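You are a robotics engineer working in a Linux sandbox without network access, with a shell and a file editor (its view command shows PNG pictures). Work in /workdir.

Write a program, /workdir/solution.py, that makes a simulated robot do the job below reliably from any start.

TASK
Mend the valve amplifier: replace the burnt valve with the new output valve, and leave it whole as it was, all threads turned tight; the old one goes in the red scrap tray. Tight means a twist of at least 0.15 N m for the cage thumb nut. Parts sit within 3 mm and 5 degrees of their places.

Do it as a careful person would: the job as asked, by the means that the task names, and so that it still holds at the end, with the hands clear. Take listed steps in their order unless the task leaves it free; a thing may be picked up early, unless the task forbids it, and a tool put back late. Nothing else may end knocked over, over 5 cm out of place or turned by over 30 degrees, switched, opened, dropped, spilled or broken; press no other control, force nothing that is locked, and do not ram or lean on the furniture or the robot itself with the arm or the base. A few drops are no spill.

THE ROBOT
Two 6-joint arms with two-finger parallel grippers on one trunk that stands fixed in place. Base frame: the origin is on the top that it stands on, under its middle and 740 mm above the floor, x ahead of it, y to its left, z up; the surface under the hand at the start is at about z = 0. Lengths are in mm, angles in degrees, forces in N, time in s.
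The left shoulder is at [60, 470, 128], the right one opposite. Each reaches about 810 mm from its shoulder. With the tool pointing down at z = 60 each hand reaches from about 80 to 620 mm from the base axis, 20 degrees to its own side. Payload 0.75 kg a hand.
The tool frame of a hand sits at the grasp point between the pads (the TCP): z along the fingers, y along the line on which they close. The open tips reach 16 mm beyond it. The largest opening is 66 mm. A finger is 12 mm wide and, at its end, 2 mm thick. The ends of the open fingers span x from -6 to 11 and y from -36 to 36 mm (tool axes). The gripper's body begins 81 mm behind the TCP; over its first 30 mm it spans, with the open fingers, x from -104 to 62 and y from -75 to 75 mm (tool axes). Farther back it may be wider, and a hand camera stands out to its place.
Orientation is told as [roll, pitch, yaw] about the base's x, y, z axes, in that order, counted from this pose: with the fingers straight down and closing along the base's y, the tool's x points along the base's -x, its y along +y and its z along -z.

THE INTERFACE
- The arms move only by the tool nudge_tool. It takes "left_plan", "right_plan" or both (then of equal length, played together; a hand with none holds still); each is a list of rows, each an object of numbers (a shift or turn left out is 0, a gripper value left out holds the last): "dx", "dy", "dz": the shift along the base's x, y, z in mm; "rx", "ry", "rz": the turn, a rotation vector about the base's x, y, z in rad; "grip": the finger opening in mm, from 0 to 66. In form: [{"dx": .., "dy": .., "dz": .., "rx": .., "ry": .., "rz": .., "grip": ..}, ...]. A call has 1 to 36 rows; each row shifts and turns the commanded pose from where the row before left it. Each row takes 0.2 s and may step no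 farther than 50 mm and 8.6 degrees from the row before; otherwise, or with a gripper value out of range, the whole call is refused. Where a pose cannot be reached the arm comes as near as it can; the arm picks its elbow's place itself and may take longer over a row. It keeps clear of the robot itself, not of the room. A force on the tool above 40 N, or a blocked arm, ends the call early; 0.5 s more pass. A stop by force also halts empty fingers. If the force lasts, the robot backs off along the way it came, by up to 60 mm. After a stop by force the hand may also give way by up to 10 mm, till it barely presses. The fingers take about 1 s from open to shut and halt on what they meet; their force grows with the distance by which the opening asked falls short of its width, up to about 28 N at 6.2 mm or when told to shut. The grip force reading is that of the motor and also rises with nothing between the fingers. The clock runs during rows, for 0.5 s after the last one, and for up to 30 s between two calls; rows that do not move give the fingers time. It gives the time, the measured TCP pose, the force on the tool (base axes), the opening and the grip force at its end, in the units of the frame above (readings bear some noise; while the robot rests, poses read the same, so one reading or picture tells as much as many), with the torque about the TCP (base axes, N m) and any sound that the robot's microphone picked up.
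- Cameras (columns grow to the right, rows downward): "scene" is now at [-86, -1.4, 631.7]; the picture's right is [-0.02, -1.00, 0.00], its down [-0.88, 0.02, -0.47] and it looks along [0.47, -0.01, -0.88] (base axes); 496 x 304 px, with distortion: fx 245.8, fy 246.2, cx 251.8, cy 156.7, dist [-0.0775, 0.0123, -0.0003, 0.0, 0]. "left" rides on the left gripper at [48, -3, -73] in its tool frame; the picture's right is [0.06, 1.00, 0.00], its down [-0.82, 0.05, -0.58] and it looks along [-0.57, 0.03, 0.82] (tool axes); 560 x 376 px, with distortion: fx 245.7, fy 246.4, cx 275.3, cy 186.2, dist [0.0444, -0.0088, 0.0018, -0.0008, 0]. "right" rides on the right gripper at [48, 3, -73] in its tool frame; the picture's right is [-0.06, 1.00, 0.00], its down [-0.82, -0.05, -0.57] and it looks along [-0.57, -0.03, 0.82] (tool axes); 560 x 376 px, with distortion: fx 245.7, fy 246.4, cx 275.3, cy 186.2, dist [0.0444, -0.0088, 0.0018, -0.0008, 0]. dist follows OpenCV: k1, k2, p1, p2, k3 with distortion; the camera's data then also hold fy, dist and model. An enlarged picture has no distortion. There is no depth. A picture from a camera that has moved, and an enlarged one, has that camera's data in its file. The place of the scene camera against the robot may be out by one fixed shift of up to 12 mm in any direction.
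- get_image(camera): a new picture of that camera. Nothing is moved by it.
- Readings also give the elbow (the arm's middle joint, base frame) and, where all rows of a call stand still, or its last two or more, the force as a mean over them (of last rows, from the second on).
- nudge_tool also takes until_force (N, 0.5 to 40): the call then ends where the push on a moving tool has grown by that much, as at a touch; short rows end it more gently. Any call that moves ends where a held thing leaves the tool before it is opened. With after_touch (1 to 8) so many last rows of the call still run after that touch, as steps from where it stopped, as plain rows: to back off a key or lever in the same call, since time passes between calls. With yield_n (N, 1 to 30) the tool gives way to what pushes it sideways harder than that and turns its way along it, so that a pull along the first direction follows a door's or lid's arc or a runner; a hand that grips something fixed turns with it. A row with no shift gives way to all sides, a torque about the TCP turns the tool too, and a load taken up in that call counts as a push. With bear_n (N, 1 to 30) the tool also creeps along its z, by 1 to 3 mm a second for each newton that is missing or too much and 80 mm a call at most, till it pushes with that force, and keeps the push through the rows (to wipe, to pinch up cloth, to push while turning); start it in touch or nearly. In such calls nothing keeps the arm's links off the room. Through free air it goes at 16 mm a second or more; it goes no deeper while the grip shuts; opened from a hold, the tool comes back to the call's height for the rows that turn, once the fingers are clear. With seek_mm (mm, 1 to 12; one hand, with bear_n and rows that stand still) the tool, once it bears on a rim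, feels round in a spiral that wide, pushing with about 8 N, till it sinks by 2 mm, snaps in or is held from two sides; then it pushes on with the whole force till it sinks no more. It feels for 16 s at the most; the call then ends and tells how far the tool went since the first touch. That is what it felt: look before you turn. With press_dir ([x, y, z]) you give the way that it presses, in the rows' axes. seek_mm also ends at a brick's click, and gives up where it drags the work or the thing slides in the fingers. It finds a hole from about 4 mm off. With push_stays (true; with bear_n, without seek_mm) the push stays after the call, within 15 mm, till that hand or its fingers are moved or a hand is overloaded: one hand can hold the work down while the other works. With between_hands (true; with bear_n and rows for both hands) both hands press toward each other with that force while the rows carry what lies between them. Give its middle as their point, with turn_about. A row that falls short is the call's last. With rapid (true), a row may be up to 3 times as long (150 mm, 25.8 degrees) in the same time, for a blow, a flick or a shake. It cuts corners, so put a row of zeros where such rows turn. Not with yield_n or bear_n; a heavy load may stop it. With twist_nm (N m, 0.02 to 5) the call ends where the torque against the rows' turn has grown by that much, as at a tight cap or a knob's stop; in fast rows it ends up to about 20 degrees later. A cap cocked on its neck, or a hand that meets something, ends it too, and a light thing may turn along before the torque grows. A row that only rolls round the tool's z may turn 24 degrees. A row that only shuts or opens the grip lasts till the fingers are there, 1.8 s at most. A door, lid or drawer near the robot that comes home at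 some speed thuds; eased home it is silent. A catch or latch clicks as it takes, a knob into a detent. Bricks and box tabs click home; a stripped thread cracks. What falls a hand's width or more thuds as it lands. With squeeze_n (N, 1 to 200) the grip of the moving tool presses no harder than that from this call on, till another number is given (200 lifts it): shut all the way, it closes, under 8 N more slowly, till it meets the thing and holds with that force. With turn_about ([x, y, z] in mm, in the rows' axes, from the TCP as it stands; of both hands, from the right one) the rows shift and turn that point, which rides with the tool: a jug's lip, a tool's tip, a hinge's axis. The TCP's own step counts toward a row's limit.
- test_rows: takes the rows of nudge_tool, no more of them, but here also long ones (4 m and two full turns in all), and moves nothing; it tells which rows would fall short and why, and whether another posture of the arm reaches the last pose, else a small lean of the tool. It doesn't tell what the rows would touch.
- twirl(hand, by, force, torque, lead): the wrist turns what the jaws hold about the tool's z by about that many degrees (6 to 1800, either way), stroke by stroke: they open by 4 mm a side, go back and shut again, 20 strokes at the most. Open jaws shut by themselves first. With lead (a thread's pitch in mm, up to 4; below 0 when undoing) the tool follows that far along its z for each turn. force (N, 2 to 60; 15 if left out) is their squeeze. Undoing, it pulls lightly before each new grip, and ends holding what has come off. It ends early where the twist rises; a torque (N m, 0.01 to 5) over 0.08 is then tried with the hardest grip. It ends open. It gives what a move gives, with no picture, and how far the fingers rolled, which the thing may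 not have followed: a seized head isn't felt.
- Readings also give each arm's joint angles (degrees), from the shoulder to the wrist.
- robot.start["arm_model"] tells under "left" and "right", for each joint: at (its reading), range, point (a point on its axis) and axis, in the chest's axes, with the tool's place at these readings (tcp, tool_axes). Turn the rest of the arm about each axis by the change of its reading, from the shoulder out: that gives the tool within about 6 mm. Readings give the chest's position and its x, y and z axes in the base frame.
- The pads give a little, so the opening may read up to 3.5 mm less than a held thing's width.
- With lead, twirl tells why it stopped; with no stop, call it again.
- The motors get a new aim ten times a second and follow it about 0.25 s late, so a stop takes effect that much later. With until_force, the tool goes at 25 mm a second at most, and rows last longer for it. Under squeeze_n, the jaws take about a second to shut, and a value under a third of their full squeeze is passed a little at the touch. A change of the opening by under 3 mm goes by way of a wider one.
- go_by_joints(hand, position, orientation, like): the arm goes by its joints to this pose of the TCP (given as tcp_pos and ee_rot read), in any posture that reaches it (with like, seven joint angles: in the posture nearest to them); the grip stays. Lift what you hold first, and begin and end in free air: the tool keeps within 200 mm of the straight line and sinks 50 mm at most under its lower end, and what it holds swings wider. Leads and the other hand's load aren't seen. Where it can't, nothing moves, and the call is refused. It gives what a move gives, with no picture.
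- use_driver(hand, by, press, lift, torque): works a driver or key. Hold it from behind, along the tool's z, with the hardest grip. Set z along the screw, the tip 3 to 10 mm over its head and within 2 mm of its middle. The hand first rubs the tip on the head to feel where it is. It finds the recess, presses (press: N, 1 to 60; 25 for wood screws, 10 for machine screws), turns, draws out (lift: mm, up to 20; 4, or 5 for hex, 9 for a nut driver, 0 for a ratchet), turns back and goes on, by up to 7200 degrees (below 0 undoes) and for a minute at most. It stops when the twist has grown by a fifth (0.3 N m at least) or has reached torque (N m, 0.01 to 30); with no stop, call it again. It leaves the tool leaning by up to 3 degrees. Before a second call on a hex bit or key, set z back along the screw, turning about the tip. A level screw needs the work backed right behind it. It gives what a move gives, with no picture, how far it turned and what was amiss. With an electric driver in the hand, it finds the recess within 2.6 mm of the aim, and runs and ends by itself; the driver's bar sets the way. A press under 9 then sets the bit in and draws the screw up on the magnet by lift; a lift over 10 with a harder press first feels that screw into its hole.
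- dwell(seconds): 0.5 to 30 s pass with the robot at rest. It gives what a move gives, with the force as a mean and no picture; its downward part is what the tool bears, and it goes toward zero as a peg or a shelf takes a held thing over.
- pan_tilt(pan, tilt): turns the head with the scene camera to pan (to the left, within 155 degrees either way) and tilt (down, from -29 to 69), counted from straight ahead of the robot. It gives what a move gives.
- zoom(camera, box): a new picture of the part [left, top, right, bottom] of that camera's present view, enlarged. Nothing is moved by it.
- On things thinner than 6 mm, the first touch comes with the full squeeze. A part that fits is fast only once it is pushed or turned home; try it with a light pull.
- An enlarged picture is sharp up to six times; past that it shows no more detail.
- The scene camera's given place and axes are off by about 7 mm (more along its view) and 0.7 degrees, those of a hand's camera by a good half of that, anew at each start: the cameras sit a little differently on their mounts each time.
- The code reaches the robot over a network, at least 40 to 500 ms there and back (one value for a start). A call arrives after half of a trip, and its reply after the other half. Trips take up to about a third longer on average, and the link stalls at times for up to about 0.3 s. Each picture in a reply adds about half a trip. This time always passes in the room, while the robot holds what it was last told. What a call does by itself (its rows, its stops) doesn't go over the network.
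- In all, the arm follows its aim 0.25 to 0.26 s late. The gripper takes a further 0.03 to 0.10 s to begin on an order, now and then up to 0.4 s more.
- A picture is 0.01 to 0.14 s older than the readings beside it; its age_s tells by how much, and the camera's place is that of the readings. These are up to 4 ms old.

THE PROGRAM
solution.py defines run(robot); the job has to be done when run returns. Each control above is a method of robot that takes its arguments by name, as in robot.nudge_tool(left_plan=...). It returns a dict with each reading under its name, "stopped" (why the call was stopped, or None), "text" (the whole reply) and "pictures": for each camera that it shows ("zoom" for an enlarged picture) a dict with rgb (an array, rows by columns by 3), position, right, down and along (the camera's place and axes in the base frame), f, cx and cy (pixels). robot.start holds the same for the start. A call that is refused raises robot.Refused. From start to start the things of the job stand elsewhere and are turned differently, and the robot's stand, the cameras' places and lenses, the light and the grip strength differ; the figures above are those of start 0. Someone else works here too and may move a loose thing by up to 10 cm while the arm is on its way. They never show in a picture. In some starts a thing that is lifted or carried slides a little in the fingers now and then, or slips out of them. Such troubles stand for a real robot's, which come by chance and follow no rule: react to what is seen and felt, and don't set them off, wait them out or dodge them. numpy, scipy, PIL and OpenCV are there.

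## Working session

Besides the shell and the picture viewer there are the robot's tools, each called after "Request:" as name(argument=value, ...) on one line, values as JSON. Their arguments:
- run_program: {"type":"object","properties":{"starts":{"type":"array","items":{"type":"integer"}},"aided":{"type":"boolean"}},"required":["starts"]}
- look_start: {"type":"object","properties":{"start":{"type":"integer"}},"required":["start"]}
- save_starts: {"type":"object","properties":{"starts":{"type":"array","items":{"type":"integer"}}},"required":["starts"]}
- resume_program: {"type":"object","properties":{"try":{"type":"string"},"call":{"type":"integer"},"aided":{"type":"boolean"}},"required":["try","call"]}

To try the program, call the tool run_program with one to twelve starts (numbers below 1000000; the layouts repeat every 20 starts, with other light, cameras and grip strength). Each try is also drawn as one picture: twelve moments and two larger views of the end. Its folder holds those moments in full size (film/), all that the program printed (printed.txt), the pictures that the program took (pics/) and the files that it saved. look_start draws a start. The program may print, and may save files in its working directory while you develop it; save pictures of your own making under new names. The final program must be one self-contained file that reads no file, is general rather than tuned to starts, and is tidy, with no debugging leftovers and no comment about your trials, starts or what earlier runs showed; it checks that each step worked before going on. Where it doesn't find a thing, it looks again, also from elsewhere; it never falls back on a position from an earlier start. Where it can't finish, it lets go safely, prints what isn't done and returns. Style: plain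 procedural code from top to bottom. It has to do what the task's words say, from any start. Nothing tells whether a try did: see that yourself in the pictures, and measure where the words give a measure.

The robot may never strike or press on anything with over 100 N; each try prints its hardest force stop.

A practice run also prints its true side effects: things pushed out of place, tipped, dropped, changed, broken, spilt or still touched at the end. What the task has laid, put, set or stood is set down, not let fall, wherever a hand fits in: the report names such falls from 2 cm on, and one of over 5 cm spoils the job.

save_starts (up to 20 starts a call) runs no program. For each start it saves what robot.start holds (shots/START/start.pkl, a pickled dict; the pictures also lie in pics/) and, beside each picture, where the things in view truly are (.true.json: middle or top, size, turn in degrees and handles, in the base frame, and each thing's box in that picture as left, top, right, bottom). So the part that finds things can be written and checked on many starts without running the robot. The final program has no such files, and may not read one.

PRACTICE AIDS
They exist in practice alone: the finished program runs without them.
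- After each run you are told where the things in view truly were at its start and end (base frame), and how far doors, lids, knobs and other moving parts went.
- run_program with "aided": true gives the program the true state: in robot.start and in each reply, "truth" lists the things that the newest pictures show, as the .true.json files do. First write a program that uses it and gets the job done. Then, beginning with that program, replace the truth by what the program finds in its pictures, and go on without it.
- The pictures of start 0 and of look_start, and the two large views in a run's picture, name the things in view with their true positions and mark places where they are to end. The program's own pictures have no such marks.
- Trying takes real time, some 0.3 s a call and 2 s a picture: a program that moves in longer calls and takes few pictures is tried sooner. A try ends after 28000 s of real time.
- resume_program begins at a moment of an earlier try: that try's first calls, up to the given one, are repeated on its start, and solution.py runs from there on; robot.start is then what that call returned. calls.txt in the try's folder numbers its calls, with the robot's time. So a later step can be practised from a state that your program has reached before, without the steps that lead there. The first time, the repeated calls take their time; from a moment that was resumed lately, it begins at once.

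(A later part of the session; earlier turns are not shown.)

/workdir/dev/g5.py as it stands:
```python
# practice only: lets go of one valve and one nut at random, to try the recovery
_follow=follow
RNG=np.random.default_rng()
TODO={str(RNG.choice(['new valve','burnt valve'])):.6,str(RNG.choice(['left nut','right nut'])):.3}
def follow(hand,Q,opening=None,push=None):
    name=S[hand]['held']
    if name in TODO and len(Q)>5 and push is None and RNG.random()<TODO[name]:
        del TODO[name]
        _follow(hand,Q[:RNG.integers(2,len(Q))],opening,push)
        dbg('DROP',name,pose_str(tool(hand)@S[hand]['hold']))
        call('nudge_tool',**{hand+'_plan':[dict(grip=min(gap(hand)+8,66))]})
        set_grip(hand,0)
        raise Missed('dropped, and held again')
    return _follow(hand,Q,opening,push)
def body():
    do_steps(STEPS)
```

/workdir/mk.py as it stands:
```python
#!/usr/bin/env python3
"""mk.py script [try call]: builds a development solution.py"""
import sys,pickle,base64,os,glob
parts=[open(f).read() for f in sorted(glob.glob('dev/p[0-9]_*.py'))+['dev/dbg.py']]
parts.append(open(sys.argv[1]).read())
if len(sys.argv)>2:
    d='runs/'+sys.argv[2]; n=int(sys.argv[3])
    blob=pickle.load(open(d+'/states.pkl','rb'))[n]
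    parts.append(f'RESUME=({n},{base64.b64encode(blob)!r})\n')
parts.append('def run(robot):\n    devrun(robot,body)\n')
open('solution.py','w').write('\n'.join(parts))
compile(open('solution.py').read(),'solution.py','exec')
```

```bash
cd /workdir && grep -E "TROUBLE|rearrange|pinch|^\[[0-9]+\] take |shut|sight left nut|hold left nut|touched|left nut at" runs/059_start517/dbg.txt | cut -c1-250 | head -50
```

```text
[283] left nut at [ -4.75 163.88   0.  ] score 0.40 n 126 x [-0.01 -0.33 -0.01] [ 0.16 -0.07 -0.32]
[284] left nut at [  -4. -300.    0.] score 0.32 n 84 x [-0.01 -0.03 -0.01] [-0.15  0.14 -0.42]
[285] left nut at [-236. -660.    0.] score 0.31 n 81 x [-0.01  0.04  0.02] [ 0.1  -0.14  0.35]
[290] left nut at [ -4.75 163.88   0.  ] score 0.59 n 90 x [-0.74 -0.13  0.19] [-2.66  1.62 -6.38]
[291] pinch away left nut left 4 [  3.18 158.61   6.61] tilt [-40.26 -49.94] yaw 143.6 tool [ -3.56 166.9   23.1 ] tilt [-10.   0.] yaw 90.0 to [-24.   215.04  23.1 ] tilt [-10.   0.] yaw 90.0
[293] sight left nut score 0.70 n 102 x [-0.33 -0.48  0.04] [0.36 0.34 0.15]
[296] sight left nut score 0.35 n 101 x [0.03 0.16 0.02] [ 0.01  0.41 -0.5 ]
[296] TROUBLE putting the thumb nuts on the left nut is not where it was 
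[307] left nut at [ -4.17 163.45   0.  ] score 0.49 n 115 x [-0.05  0.12 -0.01] [-0.04 -0.15  0.08]
[308] left nut at [-236. -664.    0.] score 0.27 n 85 x [ 0.19 -0.43  0.05] [-0.05  0.06 -0.17]
[313] left nut at [ -4.17 163.45   0.  ] score 0.49 n 115 x [-0.05  0.12 -0.01] [-0.04 -0.15  0.09]
[314] left nut at [  -4. -244.    0.] score 0.34 n 86 x [1.12 0.07 0.01] [ 0.54 -0.3   1.26]
[315] left nut at [-240. -660.    0.] score 0.29 n 71 x [-0.57  0.37 -0.03] [-0.09  0.48 -0.99]
[320] left nut at [ -4.17 163.45   0.  ] score 0.61 n 89 x [0.12 0.21 0.13] [ 0.49 -0.34  1.22]
[321] pinch away left nut left 4 [  2.74 158.46   6.53] tilt [-39.64 -50.18] yaw 141.2 tool [ -3.94 165.44  23.47] tilt [-20.  -0.] yaw -90.0 to [-24.   213.67  23.47] tilt [-20.   0.] yaw -90.0
[323] sight left nut score 0.77 n 88 x [-0.24  0.53  0.43] [ 0.34 -0.16  0.75]
[325] sight left nut score 0.75 n 87 x [-0.26  0.79  0.19] [-0.36  0.16 -0.79]
[328] shut left t 615.10 [ -4.49 166.76  23.57] tilt [-20.06  -0.1 ] yaw -89.8 F [1.5, 1.2, 1.9] T [-0.16, -0.1, 0.02] gap 24.80 gf 32.70 q6 -64.30
[329] hold left nut score 0.31 n 56 x [ 0.27 -0.04 -0.  ] [ 0.02 -0.    0.01]
[332] hold left nut score 0.30 n 56 x [ 0.29 -0.07  0.  ] [ 0.01  0.01 -0.  ]
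[334] hold left nut score 0.31 n 57 x [ 0.14  0.07 -0.  ] [ 0.01 -0.02  0.03]
[338] touched left -8 [-0.54  4.61  1.63  0.95  0.13 -0.02] [-2.7, 1.7, 15.6]
[347] left nut at [-22.9  207.77   0.  ] score 0.66 n 101 x [ 0.62  0.29 -0.05] [-0.74  0.64 -2.  ]
[347] rearrange left nut left 4 [-17.7  206.05   6.35] tilt [-43.47 -46.98] yaw 138.0 tool [-27.37 214.91  21.83] tilt [-6.75 -7.38] yaw -42.5 to 12 [-22.29 212.99   1.46] tilt [  6.   -10.39] yaw -148.9 [-18.72 215.05  21.32] tilt [-21.    36.38] ya
[349] sight left nut score 0.83 n 80 x [ 1.6 -0.1  0.1] [0.17 0.15 0.06]
[351] sight left nut score 0.82 n 72 x [0.08 0.2  0.13] [-0.    0.2  -0.27]
[355] shut left t 651.20 [-25.33 216.35  21.03] tilt [-6.33 -6.91] yaw -42.4 F [-0.7, -1.1, 2.4] T [0.01, 0.11, -0.06] gap 22.50 gf 32.90 q6 14.40
[356] hold left nut score 0.80 n 37 x [-0.29  0.08 -0.02] [0.03 0.   0.04]
[359] hold left nut score 0.76 n 38 x [-0.04 -0.02 -0.01] [ 0.03 -0.01  0.04]
[361] hold left nut score 0.60 n 38 x [-0.33 -0.01 -0.  ] [ 0.01 -0.01  0.01]
[364] touched left -5 [ 0.57  0.38 -1.13  0.77 -0.48 -0.4 ] [-1.6, 4.6, 21.5]
[373] left nut at [-24.65 211.34   0.  ] score 0.60 n 86 x [1.28 0.68 0.1 ] [-0.02  0.01 -0.  ]
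[373] take left nut left [-25.08 210.64  23.6 ] tilt [-0.02  0.01] yaw -90.0
[375] sight left nut score 0.60 n 68 x [ 1.9  -0.35 -0.01] [ 0.04  0.01 -0.  ]
[377] sight left nut score 0.55 n 72 x [-0.39  0.23 -0.  ] [ 0.13  0.02 -0.  ]
[379] shut left t 686.60 [-24.16 211.11  22.23] tilt [0.31 0.25] yaw -89.9 F [-1.8, 0.9, 4.0] T [-0.1, -0.09, 0.05] gap 22.50 gf 33.00 q6 -35.90
[380] hold left nut score 0.74 n 43 x [ 0.15 -0.    0.  ] [-0.02  0.04 -0.  ]
[383] hold left nut score 0.75 n 43 x [-0.16  0.03  0.  ] [ 0.02  0.01 -0.  ]
[385] hold left nut score 0.59 n 43 x [-0.22 -0.05 -0.01] [0.09 0.01 0.  ]
[389] hold left nut score 0.67 n 42 x [ 0.06 -0.   -0.01] [0.09 0.01 0.  ]
[391] touched left 3 [ 0.08 -0.16 -6.68  0.12  0.04  0.07] [0.1, -0.3, 11.8]
[402] take right nut right [ -27.49 -190.63   23.55] tilt [0.01 0.04] yaw -90.0
[414] shut right t 745.40 [ -26.36 -190.89   22.76] tilt [0.03 0.23] yaw -90.0 F [1.8, 2.8, -0.2] T [0.08, -0.01, 0.02] gap 22.10 gf 32.80 q6 155.20
[430] touched right 3 [-1.33  0.46 -6.71  0.06 -0.01  0.12] [-0.8, -0.5, 7.3]
```

```bash
cd /workdir && rm -rf dev_bak15 && cp -r dev dev_bak15 && sed -i "s/TODO=.*/TODO={str(RNG.choice(['new valve','burnt valve'])):.8,'left nut':.35,'right nut':.35}/" dev/g5.py && ./mk.py dev/g5.py
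```

```text
(no output)
```

Request:
run_program(starts=[500,502,505,509,512,513,516,518,503,508,515,519], aided=true)

```text
start 500: the program ran to its end; ended at 848 s after 415 calls; force stops 0; side effects: none; picture: runs/060_start500/film.png
truly, at the start (base frame, mm): valve cage middle [252.0, 50.0, 104.0], turned -90.0 degrees; output valve middle [252.0, 104.0, 100.0], turned -90.0 degrees; output valve middle [135.0, -181.0, 43.0], turned 143.0 degrees; rectifier valve middle [252.0, -4.0, 100.0], turned -90.0 degrees; cage thumb nut middle [252.0, 172.0, 68.0], turned -90.0 degrees; cage thumb nut middle [252.0, -72.0, 68.0], turned -90.0 degrees; burnt valve middle [252.0, 50.0, 100.0], turned -90.0 degrees; red scrap tray top [345.0, -225.0, 4.0], turned -90.0 degrees; amplifier chassis middle [293.0, 50.0, 62.0], turned -90.0 degrees; scrap tray middle [345.0, -225.0, 17.0], turned -90.0 degrees; valve holder middle [235.0, -270.0, 10.0], turned 0.0 degrees; leaflet middle [595.0, 82.0, 133.0], turned -95.0 degrees
truly, at the end (base frame, mm): valve cage middle [252.0, 50.0, 104.0], turned -90.0 degrees; output valve middle [252.0, 104.0, 100.0], turned -90.0 degrees; output valve middle [252.0, 50.0, 100.0], turned -88.0 degrees; rectifier valve middle [252.0, -4.0, 100.0], turned -90.0 degrees; cage thumb nut middle [252.0, 172.0, 67.0], turned -75.0 degrees; cage thumb nut middle [252.0, -72.0, 67.0], turned -44.0 degrees; burnt valve middle [344.0, -213.0, 20.0], turned 107.0 degrees; red scrap tray top [345.0, -225.0, 4.0], turned -90.0 degrees; valve holder middle [235.0, -270.0, 10.0], turned 0.0 degrees; scrap tray middle [345.0, -225.0, 17.0], turned -90.0 degrees; amplifier chassis middle [293.0, 50.0, 62.0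], turned -90.0 degrees
undoing the thumb nuts: the left nut slipped out of the fingers
laying the burnt valve in the tray: the burnt valve slipped out of the fingers
The amplifier is mended.

start 502: the program ran to its end; ended at 873 s after 383 calls; force stops 0; side effects: none; picture: runs/060_start502/film.png
truly, at the start (base frame, mm): valve cage middle [202.0, 100.0, 104.0], turned -90.0 degrees; output valve middle [202.0, 154.0, 100.0], turned -90.0 degrees; output valve middle [42.0, 138.0, 43.0], turned 111.0 degrees; rectifier valve middle [202.0, 46.0, 100.0], turned -90.0 degrees; cage thumb nut middle [202.0, 222.0, 68.0], turned -90.0 degrees; cage thumb nut middle [202.0, -22.0, 68.0], turned -90.0 degrees; burnt valve middle [202.0, 100.0, 100.0], turned -90.0 degrees; red scrap tray top [295.0, -175.0, 4.0], turned -90.0 degrees; amplifier chassis middle [243.0, 100.0, 62.0], turned -90.0 degrees; valve holder middle [185.0, -220.0, 10.0], turned 0.0 degrees; leaflet middle [524.0, 91.0, 133.0], turned -86.0 degrees; scrap tray middle [295.0, -175.0, 17.0], turned -90.0 degrees
truly, at the end (base frame, mm): valve cage middle [202.0, 100.0, 104.0], turned -90.0 degrees; output valve middle [202.0, 154.0, 100.0], turned -90.0 degrees; output valve middle [202.0, 100.0, 100.0], turned -90.0 degrees; rectifier valve middle [202.0, 46.0, 100.0], turned -90.0 degrees; cage thumb nut middle [202.0, 222.0, 67.0], turned 28.0 degrees; cage thumb nut middle [202.0, -22.0, 67.0], turned -11.0 degrees; burnt valve middle [287.0, -169.0, 19.0], turned 174.0 degrees; red scrap tray top [295.0, -175.0, 4.0], turned -90.0 degrees; valve holder middle [185.0, -220.0, 10.0], turned 0.0 degrees; scrap tray middle [295.0, -175.0, 17.0],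 turned -90.0 degrees; amplifier chassis middle [243.0, 100.0, 62.0], turned -90.0 degrees; leaflet middle [524.0, 91.0, 133.0], turned -86.0 degrees
undoing the thumb nuts: the right nut slipped out of the fingers
fitting the new valve: the new valve slipped out of the fingers
The amplifier is mended.

start 505: the program ran to its end; ended at 1090 s after 535 calls; force stops 0; side effects: none; picture: runs/060_start505/film.png
truly, at the start (base frame, mm): valve cage middle [252.0, 50.0, 104.0], turned -90.0 degrees; output valve middle [252.0, 104.0, 100.0], turned -90.0 degrees; output valve middle [92.0, -113.0, 43.0], turned 174.0 degrees; rectifier valve middle [252.0, -4.0, 100.0], turned -90.0 degrees; cage thumb nut middle [252.0, 172.0, 68.0], turned -90.0 degrees; cage thumb nut middle [252.0, -72.0, 68.0], turned -90.0 degrees; burnt valve middle [252.0, 50.0, 100.0], turned -90.0 degrees; red scrap tray top [345.0, -225.0, 4.0], turned -90.0 degrees; amplifier chassis middle [293.0, 50.0, 62.0], turned -90.0 degrees; scrap tray middle [345.0, -225.0, 17.0], turned -90.0 degrees; valve holder middle [235.0, -270.0, 10.0], turned 0.0 degrees; leaflet middle [588.0, 145.0, 133.0], turned -85.0 degrees
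truly, at the end (base frame, mm): valve cage middle [252.0, 50.0, 104.0], turned -90.0 degrees; output valve middle [252.0, 104.0, 100.0], turned -90.0 degrees; output valve middle [252.0, 50.0, 100.0], turned -91.0 degrees; rectifier valve middle [252.0, -4.0, 100.0], turned -90.0 degrees; cage thumb nut middle [252.0, 172.0, 67.0], turned -3.0 degrees; cage thumb nut middle [252.0, -72.0, 67.0], turned 41.0 degrees; burnt valve middle [345.0, -218.0, 19.0], turned 11.0 degrees; red scrap tray top [345.0, -225.0, 4.0], turned -90.0 degrees; valve holder middle [235.0, -270.0, 10.0], turned 0.0 degrees; scrap tray middle [345.0, -225.0, 17.0], turned -90.0 degrees; amplifier chassis middle [293.0, 50.0, 62.0], turned -90.0 degrees; leaflet middle [588.0, 145.0, 133.0], turned -85.0 degrees
undoing the thumb nuts: the left nut slipped out of the fingers
undoing the thumb nuts: the right nut slipped out of the fingers
fitting the new valve: dropped, and held again
The amplifier is mended.

start 509: the program ran to its end; ended at 992 s after 499 calls; force stops 0; side effects: none; picture: runs/060_start509/film.png
truly, at the start (base frame, mm): valve cage middle [152.0, 50.0, 104.0], turned -90.0 degrees; output valve middle [152.0, 104.0, 100.0], turned -90.0 degrees; output valve middle [41.0, 115.0, 43.0], turned 72.0 degrees; rectifier valve middle [152.0, -4.0, 100.0], turned -90.0 degrees; cage thumb nut middle [152.0, 172.0, 68.0], turned -90.0 degrees; cage thumb nut middle [152.0, -72.0, 68.0], turned -90.0 degrees; burnt valve middle [152.0, 50.0, 100.0], turned -90.0 degrees; red scrap tray top [245.0, -225.0, 4.0], turned -90.0 degrees; amplifier chassis middle [193.0, 50.0, 62.0], turned -90.0 degrees; leaflet middle [430.0, 23.0, 133.0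], turned -86.0 degrees; scrap tray middle [245.0, -225.0, 17.0], turned -90.0 degrees; valve holder middle [135.0, -270.0, 10.0], turned 0.0 degrees
truly, at the end (base frame, mm): valve cage middle [152.0, 49.0, 104.0], turned -90.0 degrees; output valve middle [152.0, 104.0, 100.0], turned -90.0 degrees; output valve middle [152.0, 50.0, 100.0], turned -90.0 degrees; rectifier valve middle [152.0, -4.0, 100.0], turned -90.0 degrees; cage thumb nut middle [152.0, 172.0, 67.0], turned 89.0 degrees; cage thumb nut middle [152.0, -72.0, 67.0], turned -10.0 degrees; burnt valve middle [238.0, -232.0, 20.0], turned 7.0 degrees; red scrap tray top [245.0, -226.0, 4.0], turned -90.0 degrees; scrap tray middle [245.0, -226.0, 17.0], turned -90.0 degrees; valve holder middle [135.0, -270.0, 10.0], turned 0.0 degrees; amplifier chassis middle [193.0, 50.0, 62.0], turned -90.0 degrees; leaflet middle [430.0, 23.0, 133.0], turned -86.0 degrees
laying the burnt valve in the tray: the burnt valve slipped out of the fingers
putting the thumb nuts on: the left nut slipped out of the fingers
putting the thumb nuts on: the left nut is not where it was
The amplifier is mended.

start 512: the program ran to its end; ended at 1343 s after 783 calls; force stops 0; side effects: none; picture: runs/060_start512/film.png
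truly, at the start (base frame, mm): valve cage middle [252.0, 50.0, 104.0], turned -90.0 degrees; output valve middle [252.0, 104.0, 100.0], turned -90.0 degrees; output valve middle [105.0, -190.0, 43.0], turned 177.0 degrees; rectifier valve middle [252.0, -4.0, 100.0], turned -90.0 degrees; cage thumb nut middle [252.0, 172.0, 68.0], turned -90.0 degrees; cage thumb nut middle [252.0, -72.0, 68.0], turned -90.0 degrees; burnt valve middle [252.0, 50.0, 100.0], turned -90.0 degrees; red scrap tray top [345.0, -225.0, 4.0], turned -90.0 degrees; amplifier chassis middle [293.0, 50.0, 62.0], turned -90.0 degrees; scrap tray middle [345.0, -225.0, 17.0], turned -90.0 degrees; valve holder middle [235.0, -270.0, 10.0], turned 0.0 degrees; leaflet middle [569.0, 173.0, 133.0], turned -76.0 degrees
truly, at the end (base frame, mm): valve cage middle [310.0, 390.0, 48.0], turned -90.0 degrees; output valve middle [252.0, 104.0, 100.0], turned -90.0 degrees; output valve middle [105.0, -190.0, 43.0], turned 177.0 degrees; rectifier valve middle [252.0, -4.0, 100.0], turned -90.0 degrees; cage thumb nut middle [227.0, 262.0, 10.0], turned -68.0 degrees; cage thumb nut middle [53.0, -109.0, 10.0], turned -164.0 degrees; burnt valve middle [371.0, -129.0, 58.0], turned -26.0 degrees; red scrap tray top [345.0, -226.0, 4.0], turned -90.0 degrees; valve holder middle [235.0, -270.0, 10.0], turned 0.0 degrees; scrap tray middle [345.0, -226.0, 17.0], turned -90.0 degrees; amplifier chassis middle [293.0, 50.0, 62.0], turned -90.0 degrees; leaflet middle [569.0, 173.0, 133.0], turned -76.0 degrees
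undoing the thumb nuts: the right nut slipped out of the fingers
laying the burnt valve in the tray: the burnt valve slipped out of the fingers
laying the burnt valve in the tray: the burnt valve is not where it was
laying the burnt valve in the tray: the burnt valve is not where it was
laying the burnt valve in the tray: the burnt valve is not where it was
laying the burnt valve in the tray: the burnt valve is not where it was
laying the burnt valve in the tray: the burnt valve is not where it was
laying the burnt valve in the tray: the burnt valve is not where it was
laying the burnt valve in the tray: the burnt valve is not where it was
laying the burnt valve in the tray: the burnt valve is not where it was
laying the burnt valve in the tray: the burnt valve is not where it was
Not done: laying the burnt valve in the tray, fitting the new valve, putting the cage back, putting the thumb nuts on, tightening the thumb nuts, the last check.

start 513: the program ran to its end; ended at 1250 s after 545 calls; force stops 0; side effects: none; picture: runs/060_start513/film.png
truly, at the start (base frame, mm): valve cage middle [252.0, 100.0, 104.0], turned -90.0 degrees; output valve middle [252.0, 154.0, 100.0], turned -90.0 degrees; output valve middle [116.0, -114.0, 43.0], turned 74.0 degrees; rectifier valve middle [252.0, 46.0, 100.0], turned -90.0 degrees; cage thumb nut middle [252.0, 222.0, 68.0], turned -90.0 degrees; cage thumb nut middle [252.0, -22.0, 68.0], turned -90.0 degrees; burnt valve middle [252.0, 100.0, 100.0], turned -90.0 degrees; red scrap tray top [345.0, -175.0, 4.0], turned -90.0 degrees; amplifier chassis middle [293.0, 100.0, 62.0], turned -90.0 degrees; scrap tray middle [345.0, -175.0, 17.0], turned -90.0 degrees; leaflet middle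 [557.0, 191.0, 133.0], turned -106.0 degrees; valve holder middle [235.0, -220.0, 10.0], turned 0.0 degrees
truly, at the end (base frame, mm): valve cage middle [252.0, 100.0, 104.0], turned -90.0 degrees; output valve middle [252.0, 154.0, 100.0], turned -90.0 degrees; output valve middle [252.0, 100.0, 100.0], turned -90.0 degrees; rectifier valve middle [252.0, 46.0, 100.0], turned -90.0 degrees; cage thumb nut middle [252.0, 222.0, 67.0], turned -119.0 degrees; cage thumb nut middle [252.0, -22.0, 67.0], turned -24.0 degrees; burnt valve middle [350.0, -170.0, 19.0], turned 6.0 degrees; red scrap tray top [345.0, -175.0, 4.0], turned -90.0 degrees; valve holder middle [235.0, -220.0, 10.0], turned 0.0 degrees; amplifier chassis middle [293.0, 100.0, 62.0], turned -90.0 degrees; scrap tray middle [345.0, -175.0, 17.0], turned -90.0 degrees; leaflet middle [557.0, 191.0, 133.0], turned -106.0 degrees
undoing the thumb nuts: the left nut slipped out of the fingers
putting the cage back: the cage slipped out of the fingers
putting the cage back: the cage slipped out of the fingers
putting the thumb nuts on: the right nut slipped out of the fingers
putting the thumb nuts on: stopped in row 1 (right hand): the held thing left the tool; the commanded pose is now the measured one
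The amplifier is mended.

start 516: the program ran to its end; ended at 1156 s after 563 calls; force stops 0; side effects: none; picture: runs/060_start516/film.png
truly, at the start (base frame, mm): valve cage middle [202.0, 100.0, 104.0], turned -90.0 degrees; output valve middle [202.0, 154.0, 100.0], turned -90.0 degrees; output valve middle [85.0, 73.0, 43.0], turned 170.0 degrees; rectifier valve middle [202.0, 46.0, 100.0], turned -90.0 degrees; cage thumb nut middle [202.0, 222.0, 68.0], turned -90.0 degrees; cage thumb nut middle [202.0, -22.0, 68.0], turned -90.0 degrees; burnt valve middle [202.0, 100.0, 100.0], turned -90.0 degrees; red scrap tray top [295.0, -175.0, 4.0], turned -90.0 degrees; amplifier chassis middle [243.0, 100.0, 62.0], turned -90.0 degrees; leaflet middle [464.0, 39.0, 133.0], turned -92.0 degrees; valve holder middle [185.0, -220.0, 10.0], turned 0.0 degrees; scrap tray middle [295.0, -175.0, 17.0], turned -90.0 degrees
truly, at the end (base frame, mm): valve cage middle [202.0, 99.0, 104.0], turned -90.0 degrees; output valve middle [202.0, 154.0, 100.0], turned -90.0 degrees; output valve middle [202.0, 100.0, 100.0], turned -90.0 degrees; rectifier valve middle [202.0, 46.0, 100.0], turned -90.0 degrees; cage thumb nut middle [202.0, 222.0, 67.0], turned 79.0 degrees; cage thumb nut middle [202.0, -22.0, 67.0], turned -9.0 degrees; burnt valve middle [286.0, -168.0, 19.0], turned 175.0 degrees; red scrap tray top [295.0, -175.0, 4.0], turned -90.0 degrees; valve holder middle [185.0, -220.0, 10.0], turned 0.0 degrees; scrap tray middle [295.0, -175.0, 17.0], turned -90.0 degrees; amplifier chassis middle [243.0, 100.0, 62.0], turned -90.0 degrees; leaflet middle [464.0, 39.0, 133.0], turned -92.0 degrees
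undoing the thumb nuts: the left nut slipped out of the fingers
undoing the thumb nuts: the right nut slipped out of the fingers
fitting the new valve: the new valve slipped out of the fingers
fitting the new valve: the fingers did not get the new valve
The amplifier is mended.

start 518: the program ran to its end; ended at 1298 s after 578 calls; force stops 0; side effects: none; picture: runs/060_start518/film.png
truly, at the start (base frame, mm): valve cage middle [252.0, 100.0, 104.0], turned -90.0 degrees; output valve middle [252.0, 154.0, 100.0], turned -90.0 degrees; output valve middle [106.0, -61.0, 15.0], turned -172.0 degrees; rectifier valve middle [252.0, 46.0, 100.0], turned -90.0 degrees; cage thumb nut middle [252.0, 222.0, 68.0], turned -90.0 degrees; cage thumb nut middle [252.0, -22.0, 68.0], turned -90.0 degrees; burnt valve middle [252.0, 100.0, 100.0], turned -90.0 degrees; red scrap tray top [345.0, -175.0, 4.0], turned -90.0 degrees; amplifier chassis middle [293.0, 100.0, 62.0], turned -90.0 degrees; leaflet middle [540.0, 152.0, 133.0], turned -81.0 degrees; valve holder middle [143.0, -224.0, 10.0], turned 10.0 degrees; scrap tray middle [345.0, -175.0, 17.0], turned -90.0 degrees
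truly, at the end (base frame, mm): valve cage middle [252.0, 100.0, 104.0], turned -90.0 degrees; output valve middle [252.0, 154.0, 100.0], turned -90.0 degrees; output valve middle [252.0, 100.0, 100.0], turned -90.0 degrees; rectifier valve middle [252.0, 46.0, 100.0], turned -90.0 degrees; cage thumb nut middle [252.0, 222.0, 67.0], turned 5.0 degrees; cage thumb nut middle [252.0, -22.0, 67.0], turned 157.0 degrees; burnt valve middle [338.0, -175.0, 19.0], turned 173.0 degrees; red scrap tray top [345.0, -175.0, 4.0], turned -90.0 degrees; valve holder middle [143.0, -224.0, 10.0], turned 10.0 degrees; scrap tray middle [345.0, -175.0, 17.0], turned -90.0 degrees; amplifier chassis middle [293.0, 100.0, 62.0], turned -90.0 degrees; leaflet middle [540.0, 152.0, 133.0], turned -81.0 degrees
fitting the new valve: the new valve slipped out of the fingers
putting the thumb nuts on: the left nut slipped out of the fingers
The amplifier is mended.

start 503: the program ran to its end; ended at 1449 s after 814 calls; force stops 1, the hardest at 44 N; side effects: none; picture: runs/060_start503/film.png
truly, at the start (base frame, mm): valve cage middle [252.0, 50.0, 104.0], turned -90.0 degrees; output valve middle [252.0, 104.0, 100.0], turned -90.0 degrees; output valve middle [114.0, 8.0, 43.0], turned 144.0 degrees; rectifier valve middle [252.0, -4.0, 100.0], turned -90.0 degrees; cage thumb nut middle [252.0, 172.0, 68.0], turned -90.0 degrees; cage thumb nut middle [252.0, -72.0, 68.0], turned -90.0 degrees; burnt valve middle [252.0, 50.0, 100.0], turned -90.0 degrees; red scrap tray top [345.0, -225.0, 4.0], turned -90.0 degrees; amplifier chassis middle [293.0, 50.0, 62.0], turned -90.0 degrees; scrap tray middle [345.0, -225.0, 17.0], turned -90.0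 degrees; leaflet middle [532.0, -54.0, 133.0], turned -89.0 degrees; valve holder middle [235.0, -270.0, 10.0], turned 0.0 degrees
truly, at the end (base frame, mm): valve cage middle [252.0, 50.0, 104.0], turned -90.0 degrees; output valve middle [252.0, 104.0, 100.0], turned -90.0 degrees; output valve middle [252.0, 50.0, 100.0], turned -90.0 degrees; rectifier valve middle [252.0, -4.0, 100.0], turned -90.0 degrees; cage thumb nut middle [252.0, 172.0, 73.0], turned -50.0 degrees; cage thumb nut middle [12.0, -73.0, 10.0], turned 53.0 degrees; burnt valve middle [344.0, -215.0, 19.0], turned 171.0 degrees; red scrap tray top [345.0, -225.0, 4.0], turned -90.0 degrees; valve holder middle [235.0, -270.0, 10.0], turned 0.0 degrees; scrap tray middle [345.0, -225.0, 17.0], turned -90.0 degrees; amplifier chassis middle [293.0, 50.0, 62.0], turned -90.0 degrees; leaflet middle [532.0, -54.0, 133.0], turned -89.0 degrees
fitting the new valve: the new valve slipped out of the fingers
putting the thumb nuts on: the left nut slipped out of the fingers
putting the thumb nuts on: stopped in row 5 (left hand): the force on the tool passed its limit at 44 N (the readings are from after the stop); the commanded pose is now the measured one
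putting the thumb nuts on: the right nut slipped out of the fingers
putting the thumb nuts on: the right nut is nowhere to be seen
putting the thumb nuts on: the right nut is nowhere to be seen
putting the thumb nuts on: the right nut is nowhere to be seen
putting the thumb nuts on: the right nut is nowhere to be seen
putting the thumb nuts on: the right nut is nowhere to be seen
putting the thumb nuts on: the right nut is nowhere to be seen
putting the thumb nuts on: the right nut is nowhere to be seen
Not done: putting the thumb nuts on, tightening the thumb nuts, the last check.

start 508: the program ran to its end; ended at 753 s after 394 calls; force stops 0; side effects: va burnt was dropped, not set down; picture: runs/060_start508/film.png
truly, at the start (base frame, mm): valve cage middle [202.0, 50.0, 104.0], turned -90.0 degrees; output valve middle [202.0, 104.0, 100.0], turned -90.0 degrees; output valve middle [5.0, -183.0, 43.0], turned 43.0 degrees; rectifier valve middle [202.0, -4.0, 100.0], turned -90.0 degrees; cage thumb nut middle [202.0, 172.0, 68.0], turned -90.0 degrees; cage thumb nut middle [202.0, -72.0, 68.0], turned -90.0 degrees; burnt valve middle [202.0, 50.0, 100.0], turned -90.0 degrees; red scrap tray top [295.0, -225.0, 4.0], turned -90.0 degrees; amplifier chassis middle [243.0, 50.0, 62.0], turned -90.0 degrees; scrap tray middle [295.0, -225.0, 17.0], turned -90.0 degrees; valve holder middle [185.0, -270.0, 10.0], turned 0.0 degrees; leaflet middle [514.0, -5.0, 133.0], turned -84.0 degrees
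truly, at the end (base frame, mm): valve cage middle [291.0, 374.0, 48.0], turned -90.0 degrees; output valve middle [202.0, 104.0, 100.0], turned -90.0 degrees; output valve middle [5.0, -183.0, 43.0], turned 43.0 degrees; rectifier valve middle [202.0, -4.0, 100.0], turned -90.0 degrees; cage thumb nut middle [194.0, 261.0, 10.0], turned -67.0 degrees; cage thumb nut middle [164.0, -118.0, 10.0], turned -95.0 degrees; burnt valve middle [292.0, -128.0, 16.0], turned 94.0 degrees; red scrap tray top [295.0, -225.0, 4.0], turned -90.0 degrees; scrap tray middle [295.0, -225.0, 17.0], turned -90.0 degrees; valve holder middle [185.0, -270.0, 10.0], turned 0.0 degrees; amplifier chassis middle [243.0, 50.0, 62.0], turned -90.0 degrees; leaflet middle [514.0, -5.0, 133.0], turned -84.0 degrees
undoing the thumb nuts: the right nut slipped out of the fingers
laying the burnt valve in the tray: the burnt valve slipped out of the fingers
laying the burnt valve in the tray: the burnt valve is out of reach
laying the burnt valve in the tray: the burnt valve is out of reach
laying the burnt valve in the tray: the burnt valve is out of reach
laying the burnt valve in the tray: the burnt valve is out of reach
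laying the burnt valve in the tray: the burnt valve is out of reach
laying the burnt valve in the tray: the burnt valve is out of reach
laying the burnt valve in the tray: the burnt valve is out of reach
laying the burnt valve in the tray: the burnt valve is out of reach
laying the burnt valve in the tray: the burnt valve is out of reach
Not done: laying the burnt valve in the tray, fitting the new valve, putting the cage back, putting the thumb nuts on, tightening the thumb nuts, the last check.

start 515: the program ran to its end; ended at 762 s after 465 calls; force stops 0; side effects: none; picture: runs/060_start515/film.png
truly, at the start (base frame, mm): valve cage middle [152.0, 100.0, 104.0], turned -90.0 degrees; output valve middle [152.0, 154.0, 100.0], turned -90.0 degrees; output valve middle [63.0, 90.0, 43.0], turned -73.0 degrees; rectifier valve middle [152.0, 46.0, 100.0], turned -90.0 degrees; cage thumb nut middle [152.0, 222.0, 68.0], turned -90.0 degrees; cage thumb nut middle [152.0, -22.0, 68.0], turned -90.0 degrees; burnt valve middle [152.0, 100.0, 100.0], turned -90.0 degrees; red scrap tray top [245.0, -175.0, 4.0], turned -90.0 degrees; leaflet middle [422.0, 226.0, 133.0], turned -97.0 degrees; amplifier chassis middle [193.0, 100.0, 62.0], turned -90.0 degrees; valve holder middle [135.0, -220.0, 10.0], turned 0.0 degrees; scrap tray middle [245.0, -175.0, 17.0], turned -90.0 degrees
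truly, at the end (base frame, mm): valve cage middle [291.0, 580.0, 48.0], turned -90.0 degrees; output valve middle [152.0, 154.0, 100.0], turned -90.0 degrees; output valve middle [29.0, 50.0, 15.0], turned -116.0 degrees; rectifier valve middle [152.0, 46.0, 100.0], turned -90.0 degrees; cage thumb nut middle [49.0, 216.0, 10.0], turned -125.0 degrees; cage thumb nut middle [84.0, -88.0, 10.0], turned -12.0 degrees; burnt valve middle [246.0, -180.0, 19.0], turned -168.0 degrees; red scrap tray top [245.0, -175.0, 4.0], turned -90.0 degrees; leaflet middle [422.0, 226.0, 133.0], turned -97.0 degrees; scrap tray middle [245.0, -175.0, 17.0], turned -90.0 degrees; valve holder middle [135.0, -220.0, 10.0], turned 0.0 degrees; amplifier chassis middle [193.0, 100.0, 62.0], turned -90.0 degrees
undoing the thumb nuts: the right nut slipped out of the fingers
fitting the new valve: the new valve slipped out of the fingers
fitting the new valve: the new valve is out of reach
fitting the new valve: the new valve is out of reach
fitting the new valve: the new valve is out of reach
fitting the new valve: the new valve is out of reach
fitting the new valve: the new valve is out of reach
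fitting the new valve: the new valve is out of reach
fitting the new valve: the new valve is out of reach
fitting the new valve: the new valve is out of reach
fitting the new valve: the new valve is out of reach
Not done: fitting the new valve, putting the cage back, putting the thumb nuts on, tightening the thumb nuts, the last check.

start 519: the program ran to its end; ended at 930 s after 437 calls; force stops 0; side effects: none; picture: runs/060_start519/film.png
truly, at the start (base frame, mm): valve cage middle [152.0, 50.0, 104.0], turned -90.0 degrees; output valve middle [152.0, 104.0, 100.0], turned -90.0 degrees; output valve middle [28.0, -116.0, 43.0], turned 137.0 degrees; rectifier valve middle [152.0, -4.0, 100.0], turned -90.0 degrees; cage thumb nut middle [152.0, 172.0, 68.0], turned -90.0 degrees; cage thumb nut middle [152.0, -72.0, 68.0], turned -90.0 degrees; burnt valve middle [152.0, 50.0, 100.0], turned -90.0 degrees; red scrap tray top [245.0, -225.0, 4.0], turned -90.0 degrees; amplifier chassis middle [193.0, 50.0, 62.0], turned -90.0 degrees; scrap tray middle [245.0, -225.0, 17.0], turned -90.0 degrees; leaflet middle [486.0, 145.0, 133.0], turned -99.0 degrees; valve holder middle [135.0, -270.0, 10.0], turned 0.0 degrees
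truly, at the end (base frame, mm): valve cage middle [152.0, 50.0, 104.0], turned -90.0 degrees; output valve middle [152.0, 104.0, 100.0], turned -90.0 degrees; output valve middle [152.0, 50.0, 100.0], turned -90.0 degrees; rectifier valve middle [152.0, -4.0, 100.0], turned -90.0 degrees; cage thumb nut middle [152.0, 172.0, 67.0], turned 49.0 degrees; cage thumb nut middle [152.0, -72.0, 67.0], turned 65.0 degrees; burnt valve middle [245.0, -235.0, 20.0], turned -37.0 degrees; red scrap tray top [245.0, -225.0, 4.0], turned -90.0 degrees; scrap tray middle [245.0, -225.0, 17.0], turned -90.0 degrees; valve holder middle [135.0, -270.0, 10.0], turned 0.0 degrees; leaflet middle [486.0, 145.0, 133.0], turned -99.0 degrees; amplifier chassis middle [193.0, 50.0, 62.0], turned -90.0 degrees
laying the burnt valve in the tray: the burnt valve slipped out of the fingers
putting the thumb nuts on: the right nut slipped out of the fingers
The amplifier is mended.
```

```bash
cd /workdir; ls; wc -l dev/p*.py; ls runs | tail -15; cat final.py | head -60
```

```text
dev
dev_bak1
dev_bak10
dev_bak11
dev_bak12
dev_bak13
dev_bak14
dev_bak15
dev_bak2
dev_bak3
dev_bak4
dev_bak5
dev_bak6
dev_bak7
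dev_bak8
dev_bak9
final.py
mk.py
mont.py
pics
runs
shots
solution.py
start0
  405 dev/p1_base.py
  174 dev/p2_arm.py
  270 dev/p3_move.py
  354 dev/p4_see.py
  872 dev/p5_job.py
 2075 total
058_start517
058_start519
059_start517
060_start500
060_start502
060_start503
060_start505
060_start508
060_start509
060_start512
060_start513
060_start515
060_start516
060_start518
060_start519
#!/usr/bin/env python3
"""Builds the final solution.py from the parts, without the development calls."""
import glob, re, sys, ast
src = '\n\n'.join(open(f).read().rstrip('\n') + '\n' for f in sorted(glob.glob('dev/p[0-9]_*.py')))
src = '\n'.join(l for l in src.split('\n') if not re.match(r'\s*(dbg|dbg_fit|dbg_map|show)\(', l))
src = open('dev/head.txt').read() + src + '\n\ndef run(robot):\n    begin(robot)\n    do_steps(STEPS)\n'
out = sys.argv[1] if len(sys.argv) > 1 else 'solution.py'
open(out, 'w').write(src)
tree = ast.parse(src)
for n, l in enumerate(src.split('\n'), 1):
    if len(l) > 120 or l != l.rstrip(): print('long', n, len(l), l[:70])
import builtins
loads = [x.id for x in ast.walk(tree) if isinstance(x, ast.Name) and isinstance(x.ctx, ast.Load)]
top = [x.name for x in tree.body if isinstance(x, (ast.FunctionDef, ast.ClassDef))]
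top += [t.id for x in tree.body if isinstance(x, ast.Assign) for t in ast.walk(x) if isinstance(t, ast.Name) and isinstance(t.ctx, ast.Store)]
top += [(a.asname or a.name) for x in tree.body if isinstance(x, (ast.Import, ast.ImportFrom)) for a in x.names]
print('unused', [n for n in top if n not in loads])
for f in tree.body:
    if isinstance(f, ast.FunctionDef):
        st = {x.id for x in ast.walk(f) if isinstance(x, ast.Name) and isinstance(x.ctx, ast.Store)} | {a.arg for a in ast.walk(f) if isinstance(a, ast.arg)}
        st |= {x.name for x in ast.walk(f) if isinstance(x, (ast.FunctionDef, ast.ExceptHandler)) and x is not f}
        ld = {x.id for x in ast.walk(f) if isinstance(x, ast.Name) and isinstance(x.ctx, ast.Load)}
        if st - ld - {'_'}: print(f.name, 'unused', st - ld - {'_'})
        if ld - st - set(top) - set(dir(builtins)): print(f.name, 'UNDEFINED', ld - st - set(top) - set(dir(builtins)))
print(len(src.split('\n')), 'lines')
```

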